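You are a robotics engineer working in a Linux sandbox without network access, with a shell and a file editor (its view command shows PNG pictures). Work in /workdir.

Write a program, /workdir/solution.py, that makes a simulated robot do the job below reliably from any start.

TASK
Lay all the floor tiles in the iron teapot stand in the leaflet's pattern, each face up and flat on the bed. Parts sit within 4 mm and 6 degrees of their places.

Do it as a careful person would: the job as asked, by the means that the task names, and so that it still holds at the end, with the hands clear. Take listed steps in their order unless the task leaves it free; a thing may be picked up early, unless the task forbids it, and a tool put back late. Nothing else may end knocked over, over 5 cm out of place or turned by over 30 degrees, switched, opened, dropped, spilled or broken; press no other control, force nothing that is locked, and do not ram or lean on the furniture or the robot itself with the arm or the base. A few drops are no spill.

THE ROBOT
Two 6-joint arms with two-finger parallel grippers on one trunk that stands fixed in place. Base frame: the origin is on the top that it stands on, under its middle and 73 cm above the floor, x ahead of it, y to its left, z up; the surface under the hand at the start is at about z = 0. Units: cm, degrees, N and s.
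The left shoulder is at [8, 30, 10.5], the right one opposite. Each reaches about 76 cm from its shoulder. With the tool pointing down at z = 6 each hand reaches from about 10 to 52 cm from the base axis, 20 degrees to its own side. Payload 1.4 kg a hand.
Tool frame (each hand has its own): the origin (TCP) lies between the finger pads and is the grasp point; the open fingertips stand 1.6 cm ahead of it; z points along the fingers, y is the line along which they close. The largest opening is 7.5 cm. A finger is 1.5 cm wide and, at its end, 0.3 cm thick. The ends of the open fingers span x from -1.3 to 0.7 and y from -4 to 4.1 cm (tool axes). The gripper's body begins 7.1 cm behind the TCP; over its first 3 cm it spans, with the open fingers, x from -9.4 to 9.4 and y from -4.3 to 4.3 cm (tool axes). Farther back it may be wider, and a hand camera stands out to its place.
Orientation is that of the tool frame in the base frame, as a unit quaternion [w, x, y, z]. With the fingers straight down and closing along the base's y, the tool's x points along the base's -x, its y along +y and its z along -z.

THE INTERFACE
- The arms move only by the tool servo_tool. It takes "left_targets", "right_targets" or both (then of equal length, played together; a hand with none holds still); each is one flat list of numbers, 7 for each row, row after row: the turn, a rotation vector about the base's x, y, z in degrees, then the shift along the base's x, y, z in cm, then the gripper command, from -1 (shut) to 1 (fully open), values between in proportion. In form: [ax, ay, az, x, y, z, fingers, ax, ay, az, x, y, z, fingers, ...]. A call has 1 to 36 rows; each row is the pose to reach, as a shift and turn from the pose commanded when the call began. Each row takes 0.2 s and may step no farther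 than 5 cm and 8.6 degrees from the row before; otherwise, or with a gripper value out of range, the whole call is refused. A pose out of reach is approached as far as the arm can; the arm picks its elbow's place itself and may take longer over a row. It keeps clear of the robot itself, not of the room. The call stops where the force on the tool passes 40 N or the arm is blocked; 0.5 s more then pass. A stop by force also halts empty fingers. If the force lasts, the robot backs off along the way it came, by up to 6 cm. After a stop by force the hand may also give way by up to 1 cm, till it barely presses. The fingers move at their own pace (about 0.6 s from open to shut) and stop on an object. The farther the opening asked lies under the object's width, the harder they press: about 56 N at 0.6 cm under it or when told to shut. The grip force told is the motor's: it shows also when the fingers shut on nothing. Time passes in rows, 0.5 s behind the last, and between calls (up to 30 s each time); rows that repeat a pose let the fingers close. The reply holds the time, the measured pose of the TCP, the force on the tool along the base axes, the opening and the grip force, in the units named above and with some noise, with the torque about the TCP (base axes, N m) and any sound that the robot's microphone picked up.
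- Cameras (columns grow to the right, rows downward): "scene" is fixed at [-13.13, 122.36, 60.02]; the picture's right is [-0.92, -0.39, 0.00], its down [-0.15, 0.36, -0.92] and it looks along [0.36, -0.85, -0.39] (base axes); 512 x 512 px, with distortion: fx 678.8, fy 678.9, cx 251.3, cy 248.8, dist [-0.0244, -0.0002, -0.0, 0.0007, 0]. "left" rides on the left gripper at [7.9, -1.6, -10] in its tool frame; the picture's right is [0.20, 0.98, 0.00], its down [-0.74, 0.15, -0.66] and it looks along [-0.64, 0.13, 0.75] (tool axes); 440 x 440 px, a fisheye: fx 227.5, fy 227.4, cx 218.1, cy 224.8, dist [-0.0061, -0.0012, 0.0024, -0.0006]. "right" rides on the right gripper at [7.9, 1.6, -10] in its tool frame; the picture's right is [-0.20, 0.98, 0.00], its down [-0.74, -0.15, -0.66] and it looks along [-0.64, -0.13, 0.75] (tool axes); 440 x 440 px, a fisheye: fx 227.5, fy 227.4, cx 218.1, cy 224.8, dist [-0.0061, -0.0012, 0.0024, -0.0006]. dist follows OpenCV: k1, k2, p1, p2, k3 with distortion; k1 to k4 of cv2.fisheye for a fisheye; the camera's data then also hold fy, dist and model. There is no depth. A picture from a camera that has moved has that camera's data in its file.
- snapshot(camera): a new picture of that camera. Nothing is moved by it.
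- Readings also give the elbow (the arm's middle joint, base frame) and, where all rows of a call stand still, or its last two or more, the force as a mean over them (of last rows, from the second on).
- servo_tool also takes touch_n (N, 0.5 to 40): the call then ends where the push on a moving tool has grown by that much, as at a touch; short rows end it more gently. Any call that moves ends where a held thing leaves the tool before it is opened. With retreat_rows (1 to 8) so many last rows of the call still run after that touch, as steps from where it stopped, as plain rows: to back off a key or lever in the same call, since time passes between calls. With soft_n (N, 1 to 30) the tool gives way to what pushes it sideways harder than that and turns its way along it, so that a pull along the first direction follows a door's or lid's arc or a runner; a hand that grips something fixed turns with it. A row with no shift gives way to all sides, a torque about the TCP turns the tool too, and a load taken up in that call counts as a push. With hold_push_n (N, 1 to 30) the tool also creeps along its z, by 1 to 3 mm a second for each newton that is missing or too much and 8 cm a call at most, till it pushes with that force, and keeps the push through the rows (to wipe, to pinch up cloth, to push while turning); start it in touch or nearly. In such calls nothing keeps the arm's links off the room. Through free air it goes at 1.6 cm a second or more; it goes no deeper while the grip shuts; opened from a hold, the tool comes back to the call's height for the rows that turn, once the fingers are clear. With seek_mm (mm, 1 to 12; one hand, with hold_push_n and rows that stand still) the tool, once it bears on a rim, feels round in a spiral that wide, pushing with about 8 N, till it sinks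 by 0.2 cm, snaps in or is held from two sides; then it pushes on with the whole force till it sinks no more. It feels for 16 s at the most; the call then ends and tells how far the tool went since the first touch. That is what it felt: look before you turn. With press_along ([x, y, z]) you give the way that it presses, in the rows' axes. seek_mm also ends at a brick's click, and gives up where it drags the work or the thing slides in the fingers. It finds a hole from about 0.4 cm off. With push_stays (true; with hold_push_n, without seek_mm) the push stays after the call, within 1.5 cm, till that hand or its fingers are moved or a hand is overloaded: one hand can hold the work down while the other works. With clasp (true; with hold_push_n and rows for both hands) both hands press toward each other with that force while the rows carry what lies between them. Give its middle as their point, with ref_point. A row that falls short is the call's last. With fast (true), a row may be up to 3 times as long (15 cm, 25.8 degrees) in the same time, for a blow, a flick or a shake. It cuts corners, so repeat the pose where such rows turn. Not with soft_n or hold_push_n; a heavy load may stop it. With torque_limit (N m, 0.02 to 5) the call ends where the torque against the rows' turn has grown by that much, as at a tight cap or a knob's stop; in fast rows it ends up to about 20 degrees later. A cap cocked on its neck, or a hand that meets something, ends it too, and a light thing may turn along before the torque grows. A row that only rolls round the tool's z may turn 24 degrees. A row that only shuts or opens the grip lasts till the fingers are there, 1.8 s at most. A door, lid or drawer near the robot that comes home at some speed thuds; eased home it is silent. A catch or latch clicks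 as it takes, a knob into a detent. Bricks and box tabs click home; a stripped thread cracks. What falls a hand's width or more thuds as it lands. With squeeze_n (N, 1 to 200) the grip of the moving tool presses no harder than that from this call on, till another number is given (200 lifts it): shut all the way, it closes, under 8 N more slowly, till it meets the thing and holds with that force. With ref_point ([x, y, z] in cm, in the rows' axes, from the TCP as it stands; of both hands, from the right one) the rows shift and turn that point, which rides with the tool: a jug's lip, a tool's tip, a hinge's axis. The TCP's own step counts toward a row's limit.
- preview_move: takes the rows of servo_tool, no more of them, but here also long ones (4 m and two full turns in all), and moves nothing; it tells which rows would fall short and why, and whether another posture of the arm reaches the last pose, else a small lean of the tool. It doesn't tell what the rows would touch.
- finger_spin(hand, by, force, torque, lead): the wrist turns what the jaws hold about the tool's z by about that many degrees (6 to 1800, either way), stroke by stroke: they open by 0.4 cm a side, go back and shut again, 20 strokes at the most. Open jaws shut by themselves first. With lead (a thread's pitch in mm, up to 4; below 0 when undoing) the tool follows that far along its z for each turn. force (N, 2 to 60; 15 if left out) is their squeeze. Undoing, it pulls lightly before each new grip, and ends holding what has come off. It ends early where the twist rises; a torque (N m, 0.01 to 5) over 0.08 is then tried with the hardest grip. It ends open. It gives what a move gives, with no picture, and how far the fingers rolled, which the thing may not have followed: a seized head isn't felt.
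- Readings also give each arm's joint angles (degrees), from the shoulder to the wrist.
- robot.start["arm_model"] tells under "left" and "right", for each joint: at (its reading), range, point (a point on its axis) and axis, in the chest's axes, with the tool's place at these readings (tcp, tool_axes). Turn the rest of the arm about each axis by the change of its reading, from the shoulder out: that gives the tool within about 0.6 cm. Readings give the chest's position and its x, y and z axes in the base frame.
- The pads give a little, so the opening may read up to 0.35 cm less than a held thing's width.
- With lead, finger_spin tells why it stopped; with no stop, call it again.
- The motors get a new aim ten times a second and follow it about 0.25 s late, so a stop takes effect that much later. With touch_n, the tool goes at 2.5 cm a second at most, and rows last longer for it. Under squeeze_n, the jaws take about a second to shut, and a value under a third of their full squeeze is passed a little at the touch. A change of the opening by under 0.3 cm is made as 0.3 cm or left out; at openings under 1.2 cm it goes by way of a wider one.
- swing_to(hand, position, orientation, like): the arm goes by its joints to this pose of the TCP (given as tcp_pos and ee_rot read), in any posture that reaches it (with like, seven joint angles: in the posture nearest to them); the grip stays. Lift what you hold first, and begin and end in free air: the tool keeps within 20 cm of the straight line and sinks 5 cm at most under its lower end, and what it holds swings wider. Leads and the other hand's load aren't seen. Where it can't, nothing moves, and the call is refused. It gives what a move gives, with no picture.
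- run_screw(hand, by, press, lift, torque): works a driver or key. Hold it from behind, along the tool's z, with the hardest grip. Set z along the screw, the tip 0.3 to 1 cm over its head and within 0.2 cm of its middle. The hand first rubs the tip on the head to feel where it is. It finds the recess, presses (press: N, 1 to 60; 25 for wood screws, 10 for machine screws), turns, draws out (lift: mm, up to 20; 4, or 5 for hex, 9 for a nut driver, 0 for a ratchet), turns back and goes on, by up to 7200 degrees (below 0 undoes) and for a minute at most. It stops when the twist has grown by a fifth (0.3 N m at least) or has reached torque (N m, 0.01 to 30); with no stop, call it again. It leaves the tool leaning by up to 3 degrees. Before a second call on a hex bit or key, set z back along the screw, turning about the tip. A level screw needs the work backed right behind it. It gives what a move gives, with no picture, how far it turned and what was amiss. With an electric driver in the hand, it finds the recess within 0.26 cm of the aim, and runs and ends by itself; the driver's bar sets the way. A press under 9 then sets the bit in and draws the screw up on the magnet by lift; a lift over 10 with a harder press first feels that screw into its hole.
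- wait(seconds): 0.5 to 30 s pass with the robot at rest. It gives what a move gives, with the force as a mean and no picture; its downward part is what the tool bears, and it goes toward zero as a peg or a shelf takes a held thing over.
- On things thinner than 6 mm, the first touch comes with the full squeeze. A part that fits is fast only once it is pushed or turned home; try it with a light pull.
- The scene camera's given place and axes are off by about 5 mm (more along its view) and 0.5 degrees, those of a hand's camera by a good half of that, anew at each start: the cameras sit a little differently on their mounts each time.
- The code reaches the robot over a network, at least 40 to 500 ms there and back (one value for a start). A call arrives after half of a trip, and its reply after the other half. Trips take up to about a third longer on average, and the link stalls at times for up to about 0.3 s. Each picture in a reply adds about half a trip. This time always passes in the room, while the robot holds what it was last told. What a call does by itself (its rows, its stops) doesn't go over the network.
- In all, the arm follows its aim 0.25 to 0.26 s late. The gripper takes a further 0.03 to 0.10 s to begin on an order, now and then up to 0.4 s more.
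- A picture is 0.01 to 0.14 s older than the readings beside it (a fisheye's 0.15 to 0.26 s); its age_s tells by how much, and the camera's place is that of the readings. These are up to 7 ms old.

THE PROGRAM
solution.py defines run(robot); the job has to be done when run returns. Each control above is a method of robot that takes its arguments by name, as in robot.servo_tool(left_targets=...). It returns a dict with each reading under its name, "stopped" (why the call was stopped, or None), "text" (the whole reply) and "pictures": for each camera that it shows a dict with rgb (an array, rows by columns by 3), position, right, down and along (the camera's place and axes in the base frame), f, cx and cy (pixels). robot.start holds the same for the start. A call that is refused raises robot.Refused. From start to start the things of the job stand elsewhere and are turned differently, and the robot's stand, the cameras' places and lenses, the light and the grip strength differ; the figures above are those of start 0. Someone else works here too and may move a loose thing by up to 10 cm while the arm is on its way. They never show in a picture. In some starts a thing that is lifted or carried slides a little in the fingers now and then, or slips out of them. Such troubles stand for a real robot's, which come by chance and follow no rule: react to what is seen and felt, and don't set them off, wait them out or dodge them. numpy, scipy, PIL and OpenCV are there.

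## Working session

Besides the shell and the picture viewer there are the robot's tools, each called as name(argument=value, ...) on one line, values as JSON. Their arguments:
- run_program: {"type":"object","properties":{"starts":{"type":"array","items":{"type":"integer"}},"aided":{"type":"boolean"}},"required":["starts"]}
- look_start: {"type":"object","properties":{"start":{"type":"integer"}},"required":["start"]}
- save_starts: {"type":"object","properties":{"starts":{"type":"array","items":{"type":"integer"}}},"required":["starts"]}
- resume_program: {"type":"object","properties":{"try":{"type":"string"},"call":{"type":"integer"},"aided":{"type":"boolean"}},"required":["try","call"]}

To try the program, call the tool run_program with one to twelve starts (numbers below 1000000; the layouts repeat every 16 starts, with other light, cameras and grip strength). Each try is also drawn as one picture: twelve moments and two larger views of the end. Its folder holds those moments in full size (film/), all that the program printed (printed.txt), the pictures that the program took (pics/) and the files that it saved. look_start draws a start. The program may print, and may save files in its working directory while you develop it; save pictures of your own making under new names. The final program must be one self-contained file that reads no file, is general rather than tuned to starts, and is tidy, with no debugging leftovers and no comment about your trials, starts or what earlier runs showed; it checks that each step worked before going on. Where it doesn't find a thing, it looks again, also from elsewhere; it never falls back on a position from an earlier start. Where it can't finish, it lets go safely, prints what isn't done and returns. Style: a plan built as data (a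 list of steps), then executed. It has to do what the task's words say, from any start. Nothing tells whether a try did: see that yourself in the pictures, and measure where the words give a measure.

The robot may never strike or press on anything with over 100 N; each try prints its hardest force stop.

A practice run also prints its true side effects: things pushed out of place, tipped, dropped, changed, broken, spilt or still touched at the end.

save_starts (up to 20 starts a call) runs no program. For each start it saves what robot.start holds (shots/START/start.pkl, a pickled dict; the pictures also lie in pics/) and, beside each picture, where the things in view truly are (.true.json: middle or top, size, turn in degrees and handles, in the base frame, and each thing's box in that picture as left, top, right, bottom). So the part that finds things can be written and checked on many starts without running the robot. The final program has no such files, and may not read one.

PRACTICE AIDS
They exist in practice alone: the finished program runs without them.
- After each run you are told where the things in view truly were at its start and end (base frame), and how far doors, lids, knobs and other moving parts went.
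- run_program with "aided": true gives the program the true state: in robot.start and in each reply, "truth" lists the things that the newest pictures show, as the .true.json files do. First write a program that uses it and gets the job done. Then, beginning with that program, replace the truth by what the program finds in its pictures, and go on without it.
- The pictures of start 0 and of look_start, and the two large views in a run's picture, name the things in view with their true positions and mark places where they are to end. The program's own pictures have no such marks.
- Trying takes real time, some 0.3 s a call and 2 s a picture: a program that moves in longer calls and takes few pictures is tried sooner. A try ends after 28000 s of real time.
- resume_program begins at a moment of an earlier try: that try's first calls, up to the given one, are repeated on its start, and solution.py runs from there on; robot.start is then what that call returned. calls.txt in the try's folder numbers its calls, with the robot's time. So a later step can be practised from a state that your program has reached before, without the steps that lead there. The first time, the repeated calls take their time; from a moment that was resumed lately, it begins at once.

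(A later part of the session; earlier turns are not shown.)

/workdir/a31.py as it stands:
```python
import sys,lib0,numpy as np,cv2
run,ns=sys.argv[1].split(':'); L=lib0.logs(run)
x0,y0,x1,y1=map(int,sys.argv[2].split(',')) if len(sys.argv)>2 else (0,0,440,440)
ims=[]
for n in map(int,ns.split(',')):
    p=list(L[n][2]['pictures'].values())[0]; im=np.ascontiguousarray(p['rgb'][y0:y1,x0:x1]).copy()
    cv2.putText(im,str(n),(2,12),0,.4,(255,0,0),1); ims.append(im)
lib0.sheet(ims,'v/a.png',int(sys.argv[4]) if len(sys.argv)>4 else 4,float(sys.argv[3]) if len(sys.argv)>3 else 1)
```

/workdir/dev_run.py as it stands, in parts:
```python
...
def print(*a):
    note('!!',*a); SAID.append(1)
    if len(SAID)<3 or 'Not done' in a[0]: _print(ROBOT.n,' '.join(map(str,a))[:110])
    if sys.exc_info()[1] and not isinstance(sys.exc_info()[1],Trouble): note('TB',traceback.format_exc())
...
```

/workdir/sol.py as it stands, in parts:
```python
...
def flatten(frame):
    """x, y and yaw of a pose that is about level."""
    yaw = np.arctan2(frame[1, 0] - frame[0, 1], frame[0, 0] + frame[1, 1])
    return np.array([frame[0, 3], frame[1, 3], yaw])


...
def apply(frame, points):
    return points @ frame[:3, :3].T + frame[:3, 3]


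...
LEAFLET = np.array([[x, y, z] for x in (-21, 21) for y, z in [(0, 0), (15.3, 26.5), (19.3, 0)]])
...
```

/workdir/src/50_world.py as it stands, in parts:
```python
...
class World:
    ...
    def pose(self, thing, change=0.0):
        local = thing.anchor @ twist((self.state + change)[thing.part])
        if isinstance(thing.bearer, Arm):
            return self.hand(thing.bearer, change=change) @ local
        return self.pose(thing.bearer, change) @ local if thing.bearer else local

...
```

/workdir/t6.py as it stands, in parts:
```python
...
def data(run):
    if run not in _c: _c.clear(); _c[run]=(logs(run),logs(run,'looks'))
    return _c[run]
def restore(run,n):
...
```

run_program(starts=[114,115,116,117,118,119,120,121,122,123,125,126])

```text
start 114: the program ran to its end; ended at 966 s after 444 calls; force stops 0; side effects: none; picture: runs/028_start114/film.png
truly, at the start (base frame, cm): iron teapot stand middle [42.0, 17.2, 1.1], turned -134.0 degrees; long border tile middle [55.2, 15.5, 0.6], turned -135.0 degrees; long border tile middle [32.0, 22.4, 0.6], turned 44.0 degrees; short border tile middle [44.2, 40.3, 0.6], turned -42.0 degrees; short border tile middle [28.7, -21.6, 0.6], turned -156.0 degrees; small triangle tile middle [59.3, 37.5, 0.6], turned 122.0 degrees; small triangle tile middle [79.0, 23.8, 0.6], turned 122.0 degrees; small triangle tile middle [18.0, -21.3, 0.6], turned 29.0 degrees; small triangle tile middle [17.2, 1.6, 0.6], turned -150.0 degrees; large triangle tile middle [49.4, 60.0, 0.6], turned 17.0 degrees; large triangle tile middle [34.0, 47.0, 0.6], turned 15.0 degrees; large triangle tile middle [18.3, 25.6, 0.6], turned 147.0 degrees; large triangle tile middle [0.1, 15.1, 0.6],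 turned 72.0 degrees; flower tile middle [77.4, 42.2, 0.6], turned 115.0 degrees; flower tile middle [22.6, -5.1, 0.6], turned -62.0 degrees; flower tile middle [70.2, 35.7, 0.6], turned 119.0 degrees
truly, at the end (base frame, cm): iron teapot stand middle [42.0, 17.2, 1.1], turned -134.0 degrees; long border tile middle [55.2, 15.5, 0.6], turned -135.0 degrees; long border tile middle [32.0, 22.4, 0.6], turned 44.0 degrees; short border tile middle [44.2, 40.3, 0.6], turned -42.0 degrees; short border tile middle [28.7, -21.6, 0.6], turned -156.0 degrees; small triangle tile middle [40.9, 35.5, 0.6], turned 103.0 degrees; small triangle tile middle [18.0, -21.3, 0.6], turned 29.0 degrees; small triangle tile middle [17.2, 1.6, 0.6], turned -150.0 degrees; large triangle tile middle [35.6, 40.2, 0.6], turned 17.0 degrees; large triangle tile middle [33.9, 47.0, 0.6], turned 15.0 degrees; large triangle tile middle [18.3, 25.6, 0.6], turned 147.0 degrees; large triangle tile middle [0.1, 15.1, 0.6], turned 72.0 degrees; flower tile middle [22.6, -5.1, 0.6], turned -62.0 degrees; flower tile middle [33.1, 32.6, 0.6], turned 174.0 degrees
123 fetch the far tiles: the fingers missed a small triangle
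309 fetch the far tiles: a pose is out of the left arm's reach
442 Not done: fetch the far tiles; lay the long border at (0, 4.7); lay the long border at (0, -4.7); lay the shor
real 2081 cpu 386

start 115: the program ran to its end; ended at 2231 s after 1004 calls; force stops 0; side effects: none; picture: runs/028_start115/film.png
truly, at the start (base frame, cm): iron teapot stand middle [40.0, -14.8, 1.1], turned -39.0 degrees; long border tile middle [53.2, -10.4, 0.6], turned -45.0 degrees; long border tile middle [34.6, -39.3, 0.6], turned -163.0 degrees; short border tile middle [16.0, -18.0, 0.6], turned 153.0 degrees; short border tile middle [59.7, -42.5, 0.6], turned -153.0 degrees; small triangle tile middle [8.0, 5.4, 0.6], turned 70.0 degrees; small triangle tile middle [15.2, 2.6, 0.6], turned -27.0 degrees; small triangle tile middle [67.3, -35.1, 0.6], turned 128.0 degrees; small triangle tile middle [68.8, -46.5, 0.6], turned -110.0 degrees; large triangle tile middle [29.5, 6.5, 0.6], turned -132.0 degrees; large triangle tile middle [30.5, -26.0, 0.6], turned -88.0 degrees; large triangle tile middle [75.8, -22.0, 0.6], turned -39.0 degrees; large triangle tile middle [64.0, -28.0, 0.6], turned 12.0 degrees; flower tile middle [36.6, 17.2, 0.6], turned -44.0 degrees; flower tile middle [42.9, -49.6, 0.6], turned -128.0 degrees; flower tile middle [15.5, 15.7, 0.6], turned 22.0 degrees
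truly, at the end (base frame, cm): iron teapot stand middle [40.0, -14.8, 1.1], turned -39.0 degrees; long border tile middle [42.9, -11.0, 2.0], turned 141.0 degrees; long border tile middle [36.9, -18.5, 2.0], turned 141.0 degrees; short border tile middle [49.3, -22.4, 2.0], turned -129.0 degrees; short border tile middle [30.6, -7.3, 2.0], turned -129.0 degrees; small triangle tile middle [34.0, -6.2, 2.0], turned 6.0 degrees; small triangle tile middle [30.5, -10.8, 2.0], turned 96.0 degrees; small triangle tile middle [46.0, -23.2, 2.0], turned -175.0 degrees; small triangle tile middle [49.6, -19.0, 2.0], turned -84.0 degrees; large triangle tile middle [44.1, -15.7, 2.0], turned 140.0 degrees; large triangle tile middle [38.4, -10.9, 2.0], turned 141.0 degrees; large triangle tile middle [35.8, -14.1, 2.0], turned -39.0 degrees; large triangle tile middle [41.5, -18.6, 2.0], turned -39.0 degrees; flower tile middle [45.6, -19.5, 2.0], turned 96.0 degrees; flower tile middle [34.3, -10.3, 2.0], turned -174.0 degrees; flower tile middle [39.9, -14.8, 2.0], turned 5.0 degrees
real 3285 cpu 439

start 116: the program ran to its end; ended at 2038 s after 899 calls; force stops 0; side effects: none; picture: runs/028_start116/film.png
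truly, at the start (base frame, cm): iron teapot stand middle [39.9, -21.1, 1.1], turned -45.0 degrees; long border tile middle [49.0, -15.6, 0.6], turned 139.0 degrees; long border tile middle [35.7, -49.0, 0.6], turned -29.0 degrees; short border tile middle [24.2, 10.5, 0.6], turned -170.0 degrees; short border tile middle [57.6, -41.3, 0.6], turned 100.0 degrees; small triangle tile middle [20.3, -27.3, 0.6], turned -173.0 degrees; small triangle tile middle [21.8, -0.5, 0.6], turned -156.0 degrees; small triangle tile middle [46.4, -46.8, 0.6], turned -70.0 degrees; small triangle tile middle [32.5, -31.0, 0.6], turned 88.0 degrees; large triangle tile middle [13.2, -22.9, 0.6], turned -153.0 degrees; large triangle tile middle [7.1, -10.4, 0.6], turned 20.0 degrees; large triangle tile middle [73.7, -32.4, 0.6], turned -28.0 degrees; large triangle tile middle [51.8, -51.9, 0.6], turned 12.0 degrees; flower tile middle [36.0, 8.8, 0.6], turned 115.0 degrees; flower tile middle [38.0, -37.5, 0.6], turned -14.0 degrees; flower tile middle [9.0, 3.2, 0.6], turned 147.0 degrees
truly, at the end (base frame, cm): iron teapot stand middle [39.9, -21.1, 1.1], turned -45.0 degrees; long border tile middle [43.3, -17.8, 2.0], turned 135.0 degrees; long border tile middle [36.4, -24.5, 2.0], turned -45.0 degrees; short border tile middle [48.3, -29.7, 2.0], turned -135.0 degrees; short border tile middle [31.4, -12.6, 2.0], turned 45.0 degrees; small triangle tile middle [49.0, -26.2, 2.0], turned -90.0 degrees; small triangle tile middle [44.8, -30.0, 2.0], turned 180.0 degrees; small triangle tile middle [34.8, -11.9, 2.0], turned 0.0 degrees; small triangle tile middle [30.9, -16.0, 2.0], turned 90.0 degrees; large triangle tile middle [44.1, -22.5, 2.0], turned 135.0 degrees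; large triangle tile middle [35.8, -19.9, 2.0], turned -45.0 degrees; large triangle tile middle [41.1, -25.1, 2.0], turned -45.0 degrees; large triangle tile middle [38.8, -17.2, 2.0], turned 135.0 degrees; flower tile middle [44.9, -26.2, 2.0], turned 0.0 degrees; flower tile middle [34.7, -16.0, 2.0], turned -90.0 degrees; flower tile middle [39.7, -21.1, 2.0], turned 90.0 degrees
real 3061 cpu 365

start 117: the program ran to its end; ended at 2280 s after 905 calls; force stops 0; side effects: none; picture: runs/028_start117/film.png
truly, at the start (base frame, cm): iron teapot stand middle [28.9, -34.5, 1.1], turned -88.0 degrees; long border tile middle [42.6, -39.0, 0.6], turned -70.0 degrees; long border tile middle [18.2, -25.3, 0.6], turned -92.0 degrees; short border tile middle [10.9, -4.2, 0.6], turned 69.0 degrees; short border tile middle [45.5, -72.2, 0.6], turned 91.0 degrees; small triangle tile middle [9.2, -15.5, 0.6], turned -132.0 degrees; small triangle tile middle [23.0, -1.6, 0.6], turned 97.0 degrees; small triangle tile middle [23.1, -57.6, 0.6], turned 104.0 degrees; small triangle tile middle [55.5, -65.3, 0.6], turned 104.0 degrees; large triangle tile middle [35.9, -10.9, 0.6], turned 129.0 degrees; large triangle tile middle [43.8, 0.1, 0.6], turned 7.0 degrees; large triangle tile middle [44.7, -54.3, 0.6], turned 14.0 degrees; large triangle tile middle [22.1, -69.8, 0.6], turned -107.0 degrees; flower tile middle [50.1, -6.8, 0.6], turned 92.0 degrees; flower tile middle [10.2, -45.8, 0.6], turned -79.0 degrees; flower tile middle [30.5, 3.4, 0.6], turned -60.0 degrees
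truly, at the end (base frame, cm): iron teapot stand middle [28.9, -34.5, 1.1], turned -88.0 degrees; long border tile middle [24.1, -34.6, 2.0], turned 92.0 degrees; long border tile middle [33.7, -34.2, 2.0], turned -88.0 degrees; short border tile middle [28.4, -22.5, 2.0], turned 2.0 degrees; short border tile middle [29.3, -46.5, 2.0], turned -178.0 degrees; small triangle tile middle [31.3, -24.3, 2.0], turned -43.0 degrees; small triangle tile middle [25.6, -24.6, 2.0], turned 47.0 degrees; small triangle tile middle [26.4, -44.5, 2.0], turned 137.0 degrees; small triangle tile middle [32.2, -44.4, 2.0], turned -133.0 degrees; large triangle tile middle [26.9, -30.9, 2.0], turned -88.0 degrees; large triangle tile middle [31.0, -38.1, 2.0], turned 92.0 degrees; large triangle tile middle [27.2, -38.2, 2.0], turned -87.0 degrees; large triangle tile middle [30.6, -30.6, 2.0], turned 94.0 degrees; flower tile middle [29.2, -41.7, 2.0], turned 48.0 degrees; flower tile middle [28.5, -27.2, 2.0], turned -132.0 degrees; flower tile middle [28.9, -34.5, 2.0], turned -133.0 degrees
58 fetch the far tiles: a short border isn't to be seen where it lay
real 3257 cpu 385

start 118: the program ran to its end; ended at 2558 s after 1071 calls; force stops 0; side effects: none; picture: runs/028_start118/film.png
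truly, at the start (base frame, cm): iron teapot stand middle [32.5, -15.0, 1.1], turned -90.0 degrees; long border tile middle [45.2, -11.5, 0.6], turned -83.0 degrees; long border tile middle [21.1, -16.4, 0.6], turned -101.0 degrees; short border tile middle [28.0, 12.1, 0.6], turned 36.0 degrees; short border tile middle [56.0, -48.7, 0.6], turned 152.0 degrees; small triangle tile middle [16.5, 8.4, 0.6], turned 85.0 degrees; small triangle tile middle [40.0, 4.9, 0.6], turned 160.0 degrees; small triangle tile middle [42.2, -42.2, 0.6], turned 91.0 degrees; small triangle tile middle [17.2, -37.9, 0.6], turned -88.0 degrees; large triangle tile middle [47.2, 13.3, 0.6], turned -114.0 degrees; large triangle tile middle [6.6, 15.9, 0.6], turned 152.0 degrees; large triangle tile middle [52.0, -40.1, 0.6], turned 4.0 degrees; large triangle tile middle [35.4, -42.8, 0.6], turned -93.0 degrees; flower tile middle [9.5, -4.9, 0.6], turned -90.0 degrees; flower tile middle [44.2, -28.1, 0.6], turned -152.0 degrees; flower tile middle [39.1, 29.2, 0.6], turned -139.0 degrees
truly, at the end (base frame, cm): iron teapot stand middle [32.5, -15.0, 1.1], turned -90.0 degrees; long border tile middle [37.3, -15.1, 2.0], turned -90.0 degrees; long border tile middle [27.7, -15.0, 2.0], turned -90.0 degrees; short border tile middle [32.4, -27.0, 2.0], turned 0.0 degrees; short border tile middle [32.5, -3.0, 2.0], turned 0.0 degrees; small triangle tile middle [29.8, -5.0, 2.0], turned 44.0 degrees; small triangle tile middle [29.9, -25.0, 2.0], turned 135.0 degrees; small triangle tile middle [35.4, -4.9, 2.0], turned -45.0 degrees; small triangle tile middle [35.1, -25.0, 2.0], turned -135.0 degrees; large triangle tile middle [30.5, -18.8, 2.0], turned -90.0 degrees; large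 triangle tile middle [34.4, -18.7, 2.0], turned 90.0 degrees; large triangle tile middle [34.4, -11.4, 2.0], turned 90.0 degrees; large triangle tile middle [30.5, -11.3, 2.0], turned -90.0 degrees; flower tile middle [32.5, -22.4, 2.0], turned 45.0 degrees; flower tile middle [32.7, -7.8, 2.0], turned 46.0 degrees; flower tile middle [32.5, -15.0, 2.0], turned -46.0 degrees
55 fetch the far tiles: a large triangle isn't to be seen where it lay
462 lay the red flower at (7.2, 0): the right arm stopped: stopped in row 6 (right hand): the held thing left the 
real 3411 cpu 422

start 119: the program ran to its end; ended at 1974 s after 937 calls; force stops 0; side effects: none; picture: runs/028_start119/film.png
truly, at the start (base frame, cm): iron teapot stand middle [39.9, -22.7, 1.1], turned -45.0 degrees; long border tile middle [45.3, -13.7, 0.6], turned -41.0 degrees; long border tile middle [37.1, -35.7, 0.6], turned -53.0 degrees; short border tile middle [10.4, -9.8, 0.6], turned 53.0 degrees; short border tile middle [60.4, -43.1, 0.6], turned -80.0 degrees; small triangle tile middle [30.1, -0.4, 0.6], turned 14.0 degrees; small triangle tile middle [19.0, -14.3, 0.6], turned 106.0 degrees; small triangle tile middle [55.0, -56.2, 0.6], turned 56.0 degrees; small triangle tile middle [35.3, -50.9, 0.6], turned 94.0 degrees; large triangle tile middle [32.2, 12.5, 0.6], turned 150.0 degrees; large triangle tile middle [23.1, -35.3, 0.6], turned -76.0 degrees; large triangle tile middle [48.2, -49.4, 0.6], turned 0.0 degrees; large triangle tile middle [45.8, -63.1, 0.6], turned 39.0 degrees; flower tile middle [23.9, -8.7, 0.6], turned -152.0 degrees; flower tile middle [69.8, -35.5, 0.6], turned -157.0 degrees; flower tile middle [12.0, 3.0, 0.6], turned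 154.0 degrees
truly, at the end (base frame, cm): iron teapot stand middle [39.9, -22.7, 1.1], turned -45.0 degrees; long border tile middle [43.2, -19.2, 2.0], turned -45.0 degrees; long border tile middle [36.5, -26.0, 2.0], turned -45.0 degrees; short border tile middle [31.4, -14.2, 2.0], turned 45.0 degrees; short border tile middle [48.4, -31.2, 2.0], turned -135.0 degrees; small triangle tile middle [34.8, -13.5, 2.0], turned 0.0 degrees; small triangle tile middle [31.0, -17.4, 2.0], turned 90.0 degrees; small triangle tile middle [49.1, -27.8, 2.0], turned -90.0 degrees; small triangle tile middle [44.9, -31.7, 2.0], turned 178.0 degrees; large triangle tile middle [43.9, -23.9, 2.0], turned 135.0 degrees; large triangle tile middle [35.9, -21.5, 2.0], turned -45.0 degrees; large triangle tile middle [41.1, -26.6, 2.0], turned -45.0 degrees; large triangle tile middle [38.7, -18.8, 2.0], turned 135.0 degrees; flower tile middle [34.8, -17.5, 2.0], turned 180.0 degrees; flower tile middle [45.0, -27.8, 2.0], turned 90.0 degrees; flower tile middle [39.9, -22.5, 2.0], turned 0.0 degrees
377 lay the short border at (-11.9, 0): the right arm stopped: stopped in row 10 (right hand): the held thing left
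560 lay the small triangle at (-9.885, -2.685): the right arm stopped: stopped in row 3 (right hand): the held thi
real 3011 cpu 395

start 120: the program ran to its end; ended at 1973 s after 867 calls; force stops 0; side effects: none; picture: runs/028_start120/film.png
truly, at the start (base frame, cm): iron teapot stand middle [32.5, -35.0, 1.1], turned -90.0 degrees; long border tile middle [44.2, -38.4, 0.6], turned -86.0 degrees; long border tile middle [6.6, -44.7, 0.6], turned 4.0 degrees; short border tile middle [34.3, -12.8, 0.6], turned -34.0 degrees; short border tile middle [36.6, -73.7, 0.6], turned 149.0 degrees; small triangle tile middle [20.7, -15.2, 0.6], turned -113.0 degrees; small triangle tile middle [35.8, 0.6, 0.6], turned 51.0 degrees; small triangle tile middle [43.4, -56.3, 0.6], turned -153.0 degrees; small triangle tile middle [19.9, -51.4, 0.6], turned -172.0 degrees; large triangle tile middle [51.5, -2.3, 0.6], turned -98.0 degrees; large triangle tile middle [26.7, -2.1, 0.6], turned 156.0 degrees; large triangle tile middle [23.3, -63.0, 0.6], turned 49.0 degrees; large triangle tile middle [8.8, -68.9, 0.6], turned -138.0 degrees; flower tile middle [18.8, -28.0, 0.6], turned -64.0 degrees; flower tile middle [18.3, -37.3, 0.6], turned -146.0 degrees; flower tile middle [22.8, 9.8, 0.6], turned -90.0 degrees
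truly, at the end (base frame, cm): iron teapot stand middle [32.5, -35.0, 1.1], turned -90.0 degrees; long border tile middle [27.7, -35.0, 2.0], turned -90.0 degrees; long border tile middle [37.3, -34.9, 2.0], turned 90.0 degrees; short border tile middle [32.5, -47.0, 2.0], turned 0.0 degrees; short border tile middle [32.6, -23.0, 2.0], turned -180.0 degrees; small triangle tile middle [29.7, -45.0, 2.0], turned 133.0 degrees; small triangle tile middle [35.4, -45.1, 2.0], turned -135.0 degrees; small triangle tile middle [35.3, -24.9, 2.0], turned -45.0 degrees; small triangle tile middle [29.7, -24.9, 2.0], turned 45.0 degrees; large triangle tile middle [30.5, -31.2, 2.0], turned -90.0 degrees; large triangle tile middle [34.5, -30.7, 2.0], turned 90.0 degrees; large triangle tile middle [30.5, -38.7, 2.0], turned -90.0 degrees; large triangle tile middle [34.5, -38.9, 2.0], turned 89.0 degrees; flower tile middle [32.4, -42.1, 2.0], turned -135.0 degrees; flower tile middle [32.3, -27.5, 2.0], turned 135.0 degrees; flower tile middle [32.3, -35.0, 2.0], turned -135.0 degrees
178 lay the long border at (0, -4.7): the right hand can't come down to a long border
832 check the whole pattern: not right: large triangle at (3.6, -1.82)
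865 Not done: check the whole pattern
real 3077 cpu 404

start 121: the program ran to its end; ended at 2165 s after 948 calls; force stops 0; side effects: none; picture: runs/028_start121/film.png
truly, at the start (base frame, cm): iron teapot stand middle [35.6, -23.7, 1.1], turned -80.0 degrees; long border tile middle [48.2, -38.0, 0.6], turned 90.0 degrees; long border tile middle [20.5, -25.4, 0.6], turned -86.0 degrees; short border tile middle [45.7, 15.7, 0.6], turned 161.0 degrees; short border tile middle [35.6, -51.8, 0.6], turned -89.0 degrees; small triangle tile middle [49.6, 4.4, 0.6], turned 91.0 degrees; small triangle tile middle [24.4, 0.7, 0.6], turned -13.0 degrees; small triangle tile middle [24.9, -67.0, 0.6], turned 142.0 degrees; small triangle tile middle [13.1, -23.4, 0.6], turned -130.0 degrees; large triangle tile middle [22.9, -52.6, 0.6], turned -166.0 degrees; large triangle tile middle [41.8, -57.3, 0.6], turned -90.0 degrees; flower tile middle [27.9, 14.4, 0.6], turned 20.0 degrees; flower tile middle [12.2, -41.7, 0.6], turned -157.0 degrees; flower tile middle [0.6, -17.1, 0.6], turned -33.0 degrees; tile leaflet middle [61.9, -20.9, 13.3], turned -92.0 degrees
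truly, at the end (base frame, cm): iron teapot stand middle [35.6, -23.7, 1.1], turned -80.0 degrees; long border tile middle [30.9, -24.5, 2.0], turned 100.0 degrees; long border tile middle [40.3, -22.8, 2.0], turned -80.0 degrees; short border tile middle [37.6, -35.5, 2.0], turned 9.0 degrees; short border tile middle [33.5, -11.8, 2.0], turned 10.0 degrees; small triangle tile middle [34.6, -33.9, 2.0], turned 144.0 degrees; small triangle tile middle [31.3, -14.4, 2.0], turned 56.0 degrees; small triangle tile middle [36.7, -13.3, 2.0], turned -36.0 degrees; small triangle tile middle [40.0, -33.1, 2.0], turned -126.0 degrees; large triangle tile middle [36.9, -19.7, 2.0], turned 99.0 degrees; large triangle tile middle [33.1, -20.4, 2.0], turned -81.0 degrees; large triangle tile middle [34.4, -27.6, 2.0], turned -81.0 degrees; large triangle tile middle [38.2, -27.0, 2.0], turned 99.0 degrees; flower tile middle [34.4, -16.5, 2.0], turned -35.0 degrees; flower tile middle [36.9, -30.9, 2.0], turned -36.0 degrees; flower tile middle [35.6, -23.6, 2.0], turned -126.0 degrees
386 lay the small triangle at (-9.885, -2.685): the left hand can't come down to a small triangle
398 lay the small triangle at (-9.885, -2.685): the left hand can't come down to a small triangle
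real 3244 cpu 452

start 122: the program ran to its end; ended at 1811 s after 830 calls; force stops 0; side effects: none; picture: runs/028_start122/film.png
truly, at the start (base frame, cm): iron teapot stand middle [31.5, -37.5, 1.1], turned -89.0 degrees; long border tile middle [45.7, -28.5, 0.6], turned 94.0 degrees; long border tile middle [20.2, -39.1, 0.6], turned -87.0 degrees; short border tile middle [12.1, 0.4, 0.6], turned -36.0 degrees; short border tile middle [9.1, -48.2, 0.6], turned 108.0 degrees; small triangle tile middle [15.0, -35.8, 0.6], turned -76.0 degrees; small triangle tile middle [47.2, -11.9, 0.6], turned 63.0 degrees; small triangle tile middle [30.7, -67.9, 0.6], turned 29.0 degrees; small triangle tile middle [29.7, -59.6, 0.6], turned 9.0 degrees; large triangle tile middle [29.1, -11.0, 0.6], turned 65.0 degrees; large triangle tile middle [27.0, 12.4, 0.6], turned -164.0 degrees; large triangle tile middle [52.3, -59.7, 0.6], turned -117.0 degrees; large triangle tile middle [18.6, -64.4, 0.6], turned 60.0 degrees; flower tile middle [8.7, -15.6, 0.6], turned -142.0 degrees; flower tile middle [40.8, -61.8, 0.6], turned 149.0 degrees; flower tile middle [35.4, 6.0, 0.6], turned -72.0 degrees
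truly, at the end (base frame, cm): iron teapot stand middle [31.5, -37.5, 1.1], turned -89.0 degrees; long border tile middle [36.3, -37.5, 2.0], turned -89.0 degrees; long border tile middle [26.7, -37.6, 2.0], turned -89.0 degrees; short border tile middle [31.7, -49.5, 2.0], turned 1.0 degrees; short border tile middle [31.2, -25.5, 2.0], turned -179.0 degrees; small triangle tile middle [29.0, -47.5, 2.0], turned 135.0 degrees; small triangle tile middle [34.5, -47.5, 2.0], turned -134.0 degrees; small triangle tile middle [34.1, -27.4, 2.0], turned -44.0 degrees; small triangle tile middle [28.5, -27.6, 2.0], turned 46.0 degrees; large triangle tile middle [29.5, -33.8, 2.0], turned -89.0 degrees; large triangle tile middle [33.5, -41.0, 2.0], turned 92.0 degrees; large triangle tile middle [33.3, -33.8, 2.0], turned 91.0 degrees; large triangle tile middle [29.7, -41.3, 2.0], turned -89.0 degrees; flower tile middle [31.2, -30.2, 2.0], turned 136.0 degrees; flower tile middle [31.6, -44.7, 2.0], turned -44.0 degrees; flower tile middle [31.4, -37.5, 2.0], turned -44.0 degrees
592 lay the large triangle at (3.6, -1.82): the right arm stopped: stopped in row 11 (right hand): the held thing 
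real 2894 cpu 369

start 123: the program ran to its end; ended at 1998 s after 882 calls; force stops 0; side effects: none; picture: runs/028_start123/film.png
truly, at the start (base frame, cm): iron teapot stand middle [33.3, -15.2, 1.1], turned -90.0 degrees; long border tile middle [45.7, -10.3, 0.6], turned -93.0 degrees; long border tile middle [12.2, 8.3, 0.6], turned -86.0 degrees; short border tile middle [49.7, 12.5, 0.6], turned 35.0 degrees; short border tile middle [45.9, -33.3, 0.6], turned -101.0 degrees; small triangle tile middle [38.4, 7.1, 0.6], turned 31.0 degrees; small triangle tile middle [31.5, -38.4, 0.6], turned -79.0 degrees; small triangle tile middle [10.3, -42.7, 0.6], turned -30.0 degrees; large triangle tile middle [47.9, 29.0, 0.6], turned -77.0 degrees; large triangle tile middle [36.3, 23.6, 0.6], turned 142.0 degrees; large triangle tile middle [41.2, -47.4, 0.6], turned 5.0 degrees; large triangle tile middle [22.7, -47.2, 0.6], turned 135.0 degrees; flower tile middle [22.9, 9.6, 0.6], turned -41.0 degrees; flower tile middle [13.7, -14.9, 0.6], turned 97.0 degrees; flower tile middle [31.1, 6.4, 0.6], turned -166.0 degrees; tile leaflet middle [61.8, -18.0, 13.3], turned -90.0 degrees
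truly, at the end (base frame, cm): iron teapot stand middle [33.3, -15.2, 1.1], turned -90.0 degrees; long border tile middle [38.1, -15.3, 2.0], turned -90.0 degrees; long border tile middle [28.5, -15.4, 2.0], turned -90.0 degrees; short border tile middle [33.3, -27.2, 2.0], turned -180.0 degrees; short border tile middle [33.3, -3.2, 2.0], turned -180.0 degrees; small triangle tile middle [30.5, -25.2, 2.0], turned 134.0 degrees; small triangle tile middle [36.0, -25.2, 2.0], turned -135.0 degrees; small triangle tile middle [30.5, -5.5, 2.0], turned 46.0 degrees; small triangle tile middle [36.1, -5.1, 2.0], turned -45.0 degrees; large triangle tile middle [35.3, -19.0, 2.0], turned 90.0 degrees; large triangle tile middle [31.4, -19.0, 2.0], turned -90.0 degrees; large triangle tile middle [35.2, -11.6, 2.0], turned 91.0 degrees; large triangle tile middle [31.4, -11.5, 2.0], turned -89.0 degrees; flower tile middle [33.3, -22.6, 2.0], turned -135.0 degrees; flower tile middle [33.2, -8.0, 2.0], turned -134.0 degrees; flower tile middle [33.4, -15.3, 2.0], turned -46.0 degrees
66 lay the long border at (0, 4.7): the right arm stopped: stopped in row 1 (right hand): the held thing left the
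real 3018 cpu 349

start 125: the program ran to its end; ended at 2244 s after 942 calls; force stops 0; side effects: none; picture: runs/028_start125/film.png
truly, at the start (base frame, cm): iron teapot stand middle [40.3, -15.6, 1.1], turned -47.0 degrees; long border tile middle [55.5, -8.9, 0.6], turned -45.0 degrees; long border tile middle [31.0, -35.6, 0.6], turned 128.0 degrees; short border tile middle [24.4, 5.3, 0.6], turned 89.0 degrees; short border tile middle [35.9, -26.4, 0.6], turned -48.0 degrees; small triangle tile middle [20.8, 17.4, 0.6], turned 71.0 degrees; small triangle tile middle [37.4, 7.3, 0.6], turned 97.0 degrees; small triangle tile middle [60.1, -32.6, 0.6], turned -159.0 degrees; small triangle tile middle [63.4, -22.8, 0.6], turned 63.0 degrees; large triangle tile middle [6.6, -15.7, 0.6], turned -103.0 degrees; large triangle tile middle [10.8, 3.2, 0.6], turned 137.0 degrees; large triangle tile middle [41.0, -49.6, 0.6], turned 60.0 degrees; large triangle tile middle [57.3, -46.3, 0.6], turned -42.0 degrees; flower tile middle [20.5, -4.5, 0.6], turned -43.0 degrees; flower tile middle [66.6, -38.7, 0.6], turned -43.0 degrees; flower tile middle [24.0, -18.0, 0.6], turned 21.0 degrees
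truly, at the end (base frame, cm): iron teapot stand middle [40.3, -15.6, 1.1], turned -47.0 degrees; long border tile middle [43.8, -12.3, 2.0], turned 133.0 degrees; long border tile middle [36.9, -18.9, 2.0], turned 133.0 degrees; short border tile middle [48.5, -24.4, 2.0], turned 43.0 degrees; short border tile middle [32.1, -6.9, 2.0], turned 43.0 degrees; small triangle tile middle [49.3, -20.9, 2.0], turned -92.0 degrees; small triangle tile middle [35.5, -6.3, 2.0], turned -2.0 degrees; small triangle tile middle [45.1, -24.6, 2.0], turned 177.0 degrees; large triangle tile middle [36.4, -14.3, 2.0], turned -47.0 degrees; large triangle tile middle [44.1, -17.1, 2.0], turned 134.0 degrees; large triangle tile middle [41.5, -19.5, 2.0], turned -47.0 degrees; large triangle tile middle [39.3, -11.6, 2.0], turned 133.0 degrees; flower tile middle [35.3, -10.4, 2.0], turned -92.0 degrees; flower tile middle [45.2, -20.9, 2.0], turned 88.0 degrees; flower tile middle [40.2, -15.5, 2.0], turned -2.0 degrees
352 lay the short border at (-11.9, 0): the fingers missed a short border
780 lay the large triangle at (-3.6, 1.82): a large triangle doesn't lie as it was last seen
real 3327 cpu 361

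start 126: the program ran to its end; ended at 2322 s after 927 calls; force stops 0; side effects: none; picture: runs/028_start126/film.png
truly, at the start (base frame, cm): iron teapot stand middle [39.5, 16.5, 1.1], turned -135.0 degrees; long border tile middle [43.3, 3.7, 0.6], turned -137.0 degrees; long border tile middle [35.3, 33.1, 0.6], turned -154.0 degrees; short border tile middle [75.0, 21.3, 0.6], turned -56.0 degrees; short border tile middle [23.8, -2.7, 0.6], turned -143.0 degrees; small triangle tile middle [46.7, 43.8, 0.6], turned 38.0 degrees; small triangle tile middle [62.5, 40.2, 0.6], turned 55.0 degrees; small triangle tile middle [26.4, -22.3, 0.6], turned 52.0 degrees; small triangle tile middle [35.6, -12.2, 0.6], turned -44.0 degrees; large triangle tile middle [53.0, 49.9, 0.6], turned 134.0 degrees; large triangle tile middle [51.9, 34.0, 0.6], turned -19.0 degrees; large triangle tile middle [29.4, -7.7, 0.6], turned -126.0 degrees; large triangle tile middle [15.6, 5.5, 0.6], turned 155.0 degrees; flower tile middle [72.7, 40.4, 0.6], turned -175.0 degrees; flower tile middle [17.4, 20.8, 0.6], turned 131.0 degrees; flower tile middle [38.0, 55.4, 0.6], turned 120.0 degrees
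truly, at the end (base frame, cm): iron teapot stand middle [39.5, 16.5, 1.1], turned -135.0 degrees; long border tile middle [42.9, 13.1, 2.0], turned -135.0 degrees; long border tile middle [36.1, 20.0, 2.0], turned -135.0 degrees; short border tile middle [48.0, 25.0, 2.0], turned -45.0 degrees; short border tile middle [30.9, 8.2, 2.0], turned 135.0 degrees; small triangle tile middle [48.7, 21.6, 2.0], turned -90.0 degrees; small triangle tile middle [44.5, 25.4, 2.0], turned -1.0 degrees; small triangle tile middle [30.5, 11.4, 2.0], turned 90.0 degrees; small triangle tile middle [34.3, 7.5, 2.0], turned 179.0 degrees; large triangle tile middle [35.5, 15.2, 2.0], turned -136.0 degrees; large triangle tile middle [38.2, 12.5, 2.0], turned 44.0 degrees; large triangle tile middle [43.5, 17.6, 2.0], turned 45.0 degrees; large triangle tile middle [40.8, 20.4, 2.0], turned -135.0 degrees; flower tile middle [44.6, 21.6, 2.0], turned -91.0 degrees; flower tile middle [34.3, 11.4, 2.0], turned -1.0 degrees; flower tile middle [39.5, 16.6, 2.0], turned -1.0 degrees
real 3140 cpu 330
```

```bash
cd /workdir; cat ev.py | head -20; python ev.py 028/114 | cut -c1-150
```

```text
# event trace
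import sys,re
for run in sys.argv[1:]:
    run,*r=run.split(':'); lo,hi=map(int,r) if r else (0,9999); out=''
    for l in open(f'runs/{run.replace("/","_start")}/trace.txt'):
        if not l[:4].strip().isdigit() or not lo<=int(l[:4])<=hi: continue
        n,w=l.split()[:2]; v=[float(x) for x in re.findall(r'-?\d+\.\d*',l)]
        if w=='!!':
            t=l.split(':',1)[-1].strip()
            if 'FORCED' in t: out+=f'\n{n} DROP {" ".join(t.split()[2:4])}:'
            else: out+=f' [{n} {t.replace("triangle","").replace("border","").replace("the ","").replace(" to be seen where it lay","seen")[:48]}]'
        elif w=='best_pose': out+=(' chk' if 'check' in l else f' {n}S:{l.split()[2][:3]}')+(f'(z{v[3]:.1f} t{l.split("tilt")[1].split()[0]})' if v else '-')
        elif w=='rescue': out+=' R'; res=True
        elif w=='nudge': out+=' nudge' if 'True' in l else ' NOnudge'
        elif w=='let_go': out+=' LAID' if v else ' aside'
        elif w=='push': out+=' push'
        elif w in('flip','TB'): out+=' '+l.strip()
    for _ in range(3): out=re.sub(r'( NOnudge| LAID)\1+',r'\1*',out)
    print(run,out)
028/114  aside [123 fingers missed a small ] push aside push aside push push aside push push [309 a pose is out of left arm's reach] push push 373S:sm
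```

View /workdir/runs/028_start114/film.png

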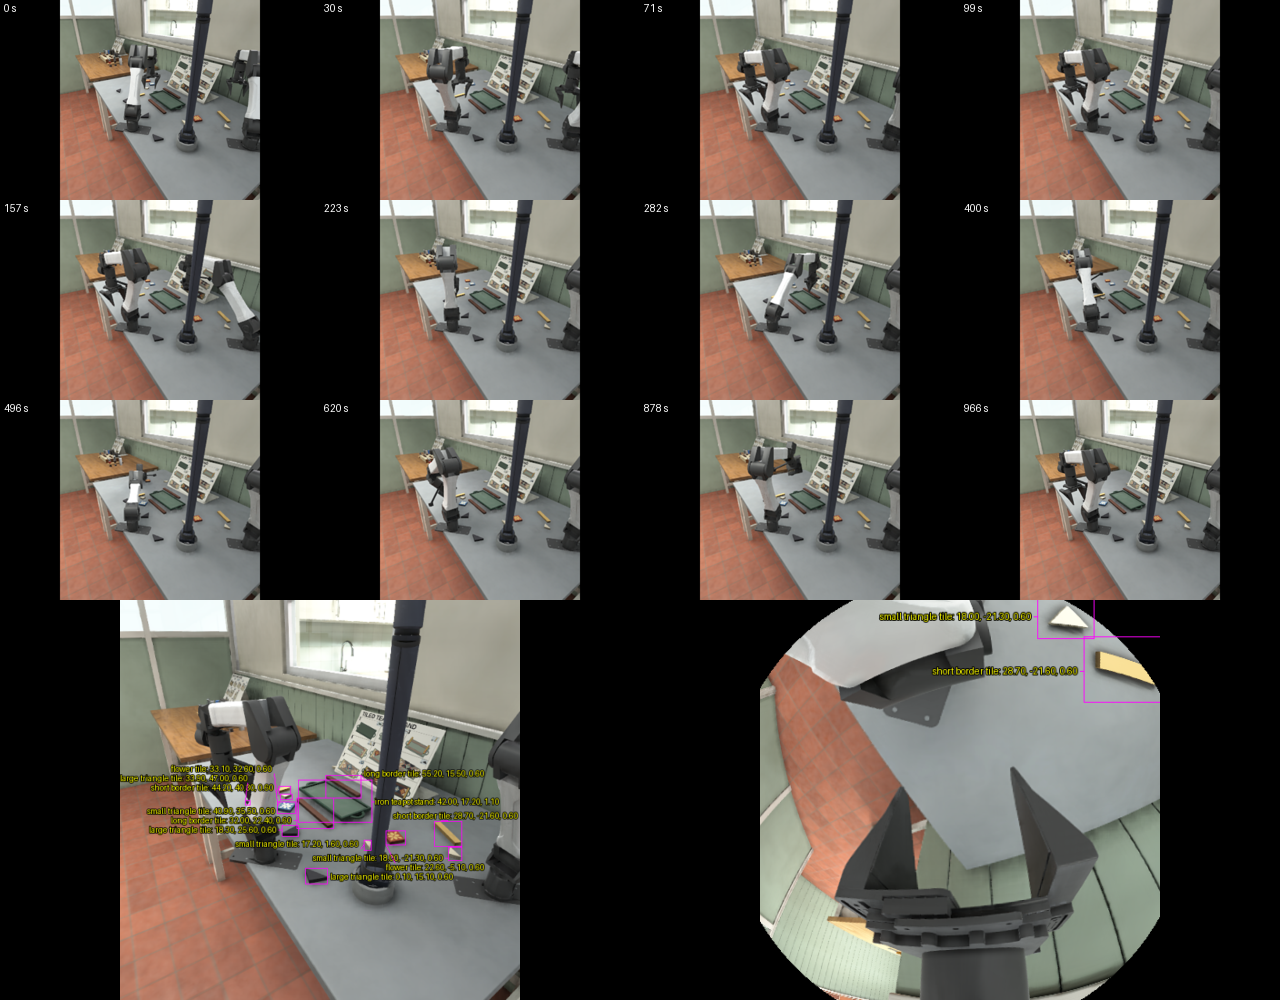

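```bash
cd /workdir && awk '$1>=270' runs/028_start114/trace.txt | grep -v "sink\|^  *File\|^    " | cut -c1-170 | head -60
```

```text
 272   take [ 0.16  0.24  0.22 -0.11 -0.34  0.06] open 4.95
 272 set_aside [27.39 40.   51.22]
 285   let_go 
 287 push small triangle [ 78.11  23.03 121.25] left tilt 64 [-2.31 -0.96  0.  ]
 304 push small triangle [ 76.7   22.43 121.46] left tilt 58 [-4.62 -1.91  0.  ]
 309 !! fetch the far tiles: a pose is out of the left arm's reach
 313   find_stand stand [41.   16.88 45.69]
 317 push small triangle [ 77.16  21.76 121.18] left tilt 62 [-4.62 -1.91  0.  ]
 333 confirm small triangle [ 73.17  20.46 121.55]
 337   confirm small triangle [ 72.94  20.75 119.22]
 339 push small triangle [ 72.94  20.75 119.22] left tilt 58 [-2.31  0.96  0.  ]
 353 confirm small triangle [ 71.86  21.31 119.68]
 361   confirm GONE
 361 search_near [71.86 21.31  1.2 ]
 373   best_pose small triangle merit 1.04 [ 71.34  20.65 120.01] z -0.01 tilt 0
 373   best_pose small triangle on its face merit 0.13 [  71.51   20.77 -157.82] z 0.00 tilt 0
 373   best_pose small triangle on its edge merit 0.67 [70.05 20.73 19.19] z 1.03 tilt 12
 373   best_pose small triangle on its edge merit 0.86 [ 69.64  21.22 -21.93] z 0.71 tilt 6
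 373   enter small triangle [ 71.33  20.65 120.01] z -0.0 tilt 0
 375 push small triangle [ 71.33  20.65 120.01] left tilt 45 [ 2.31 -0.96  0.  ]
 390 confirm small triangle [ 72.74  20.1  119.77]
 390   confirm GONE
 390 search_near [72.74 20.1   1.2 ]
 390 !! fetch the far tiles: 'int' object is not subscriptable
 390 TB Traceback (most recent call last):
TypeError: 'int' object is not subscriptable
 394   find_stand stand [40.99 16.88 45.68]
 394 search_near [72.74 20.1   1.2 ]
 394 !! fetch the far tiles: 'int' object is not subscriptable
 394 TB Traceback (most recent call last):
TypeError: 'int' object is not subscriptable
 397   find_stand stand [40.99 16.88 45.69]
 397 search_near [72.74 20.1   1.2 ]
 397 !! fetch the far tiles: 'int' object is not subscriptable
 397 TB Traceback (most recent call last):
TypeError: 'int' object is not subscriptable
 400   find_stand stand [40.99 16.89 45.69]
 400 search_near [72.74 20.1   1.2 ]
 400 !! fetch the far tiles: 'int' object is not subscriptable
 400 TB Traceback (most recent call last):
TypeError: 'int' object is not subscriptable
 403   find_stand stand [40.99 16.89 45.7 ]
 403 search_near [72.74 20.1   1.2 ]
 403 !! fetch the far tiles: 'int' object is not subscriptable
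 403 TB Traceback (most recent call last):
TypeError: 'int' object is not subscriptable
 406   find_stand stand [40.99 16.89 45.7 ]
 406 search_near [72.74 20.1   1.2 ]
 406 !! fetch the far tiles: 'int' object is not subscriptable
 406 TB Traceback (most recent call last):
TypeError: 'int' object is not subscriptable
 409   find_stand stand [40.99 16.89 45.7 ]
 409 search_near [72.74 20.1   1.2 ]
 409 !! fetch the far tiles: 'int' object is not subscriptable
 409 TB Traceback (most recent call last):
TypeError: 'int' object is not subscriptable
 412   find_stand stand [40.99 16.89 45.7 ]
 412 search_near [72.74 20.1   1.2 ]
 412 !! fetch the far tiles: 'int' object is not subscriptable
 412 TB Traceback (most recent call last):
```

```bash
cd /workdir && cat > a36.py <<'E'
from t6 import *
run='028_start114'; ns=sorted(data(run)[1]); print([n for n in ns if 280<n<392])
k,w,v=restore(run,min(n for n in ns if n>287)); print(apply(w.leaflet,LEAFLET).round(1)); print([(t.kind.name,flatten(w.pose(t)).round(1)) for t in w.tiles if w.pose(t)[0,3]>50])
E
python a36.py; sed -n 400,460p src/50_world.py
```

```text
[285, 292, 302, 309, 313, 322, 333, 337, 344, 353, 358, 361, 364, 367, 370, 373, 380, 390]
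[[ 68.2  21.3  -0. ]
 [ 80.1  11.6  26.5]
 [ 83.2   9.   -0. ]
 [ 41.7 -11.3  -0. ]
 [ 53.5 -20.9  26.5]
 [ 56.6 -23.5  -0. ]]
[('long border', array([54.3, 15. ,  0.8])), ('small triangle', array([78.1, 23. ,  2.1]))]
            self.things.append(known)
        else:
            self.things.append(thing)

    def on_handle(self, frame):
        if not self.stand or self.stand.trust < 2:
            return False
        point = (inv(self.pose(self.stand)) @ frame)[:2, 3]
        return abs(point[0]) > 12 and outside(faces(HANDLES), point) < 0

    def off_limits(self, frame, view):
        """Whether what shows at a place is one of the robot's feet or the leaflet."""
        return (any(outside(faces(foot), frame[:2, 3]) < 1.5 for foot in FEET)
                or self.behind_leaflet(frame[:3, 3] + THICK * Z, view.camera))

    def behind_leaflet(self, point, camera):
        return self.leaflet is not None and hides(faces(apply(self.leaflet, LEAFLET)),
                                                  camera[:3, 3], point[None], 1.5)[0]

    def find_leaflet(self, views):
        """Finds the leaflet, behind the stand, by its white paper and its nine pictures."""
        spots = np.array(list(product(np.arange(-23, 24, 2.0), np.arange(-0.09, 0.88, 0.06))))
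        paper = ((abs(spots[:, 0]) < 21) & (spots[:, 1] > 0)
                 & (abs(spots[:, None] - LEAFLET_PICTURES) > [5.5, 0.085]).any(2).all(1))
        points = np.c_[spots[:, 0], 15.3 * spots[:, 1], 26.5 * spots[:, 1], np.ones(len(spots))]
        best = self.pose(self.stand)
        best = best @ level(0, 0, np.pi * (best[:2, 1] @ best[:2, 3] < 0)) @ shift(22 * Y)
        for view in views:
            view.camera = self.camera(view)
        views = sorted(views, key=lambda view: -view.shows(points @ (inv(view.camera) @ best)[:3].T).sum())
        for steps in np.array([[2.4, 2.2, 6 * DEG], [0.3, 0.4, 1 * DEG]]):
            frames = np.array([best @ level(*steps * n)
                               for n in product(range(-9, 10), range(-6, 7), range(-5, 6))])
            cloud, scores = points @ frames[:, :3].transpose(0, 2, 1), 0
            for view in views[:5]:
                white = blur(view.clear * (2.0 * (view.colours == LIGHT) - 1), steps[0] + 1)
                scores += sample(white, view.pixels(cloud)) @ (paper - paper.mean()) / len(paper)
            best = frames[scores.argmax()]
        self.leaflet_score = scores.max()
        self.leaflet = best if scores.max() > 0.2 else None

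    def outline(self, thing):
        return placed(thing.kind.outline, self.pose(thing))

    def find_fingers(self, view):
        """Learns where the camera sits on the hand from the outline of the open fingers."""
        view.clear = view.lens.clear
        predicted = inv(self.mount(view.arm))
        rates = self.rates(lambda change: inv(self.mount(view.arm, change)),
                           [self.parts[view.arm][:6]], predicted)
        seen = view.fit(FINGER_EDGES, predicted, self.spread_of(rates))
        lesson = seen and seen.support > 0.7 and self.weigh(seen, predicted, self.spread_of(rates))
        if lesson:
            self.update(rates, *lesson)
```

```bash
cd /workdir && python a31.py 028_start114:292,322,333,337,344,353,380,390 0,0,440,440 0.9
```

```text
(no output)
```

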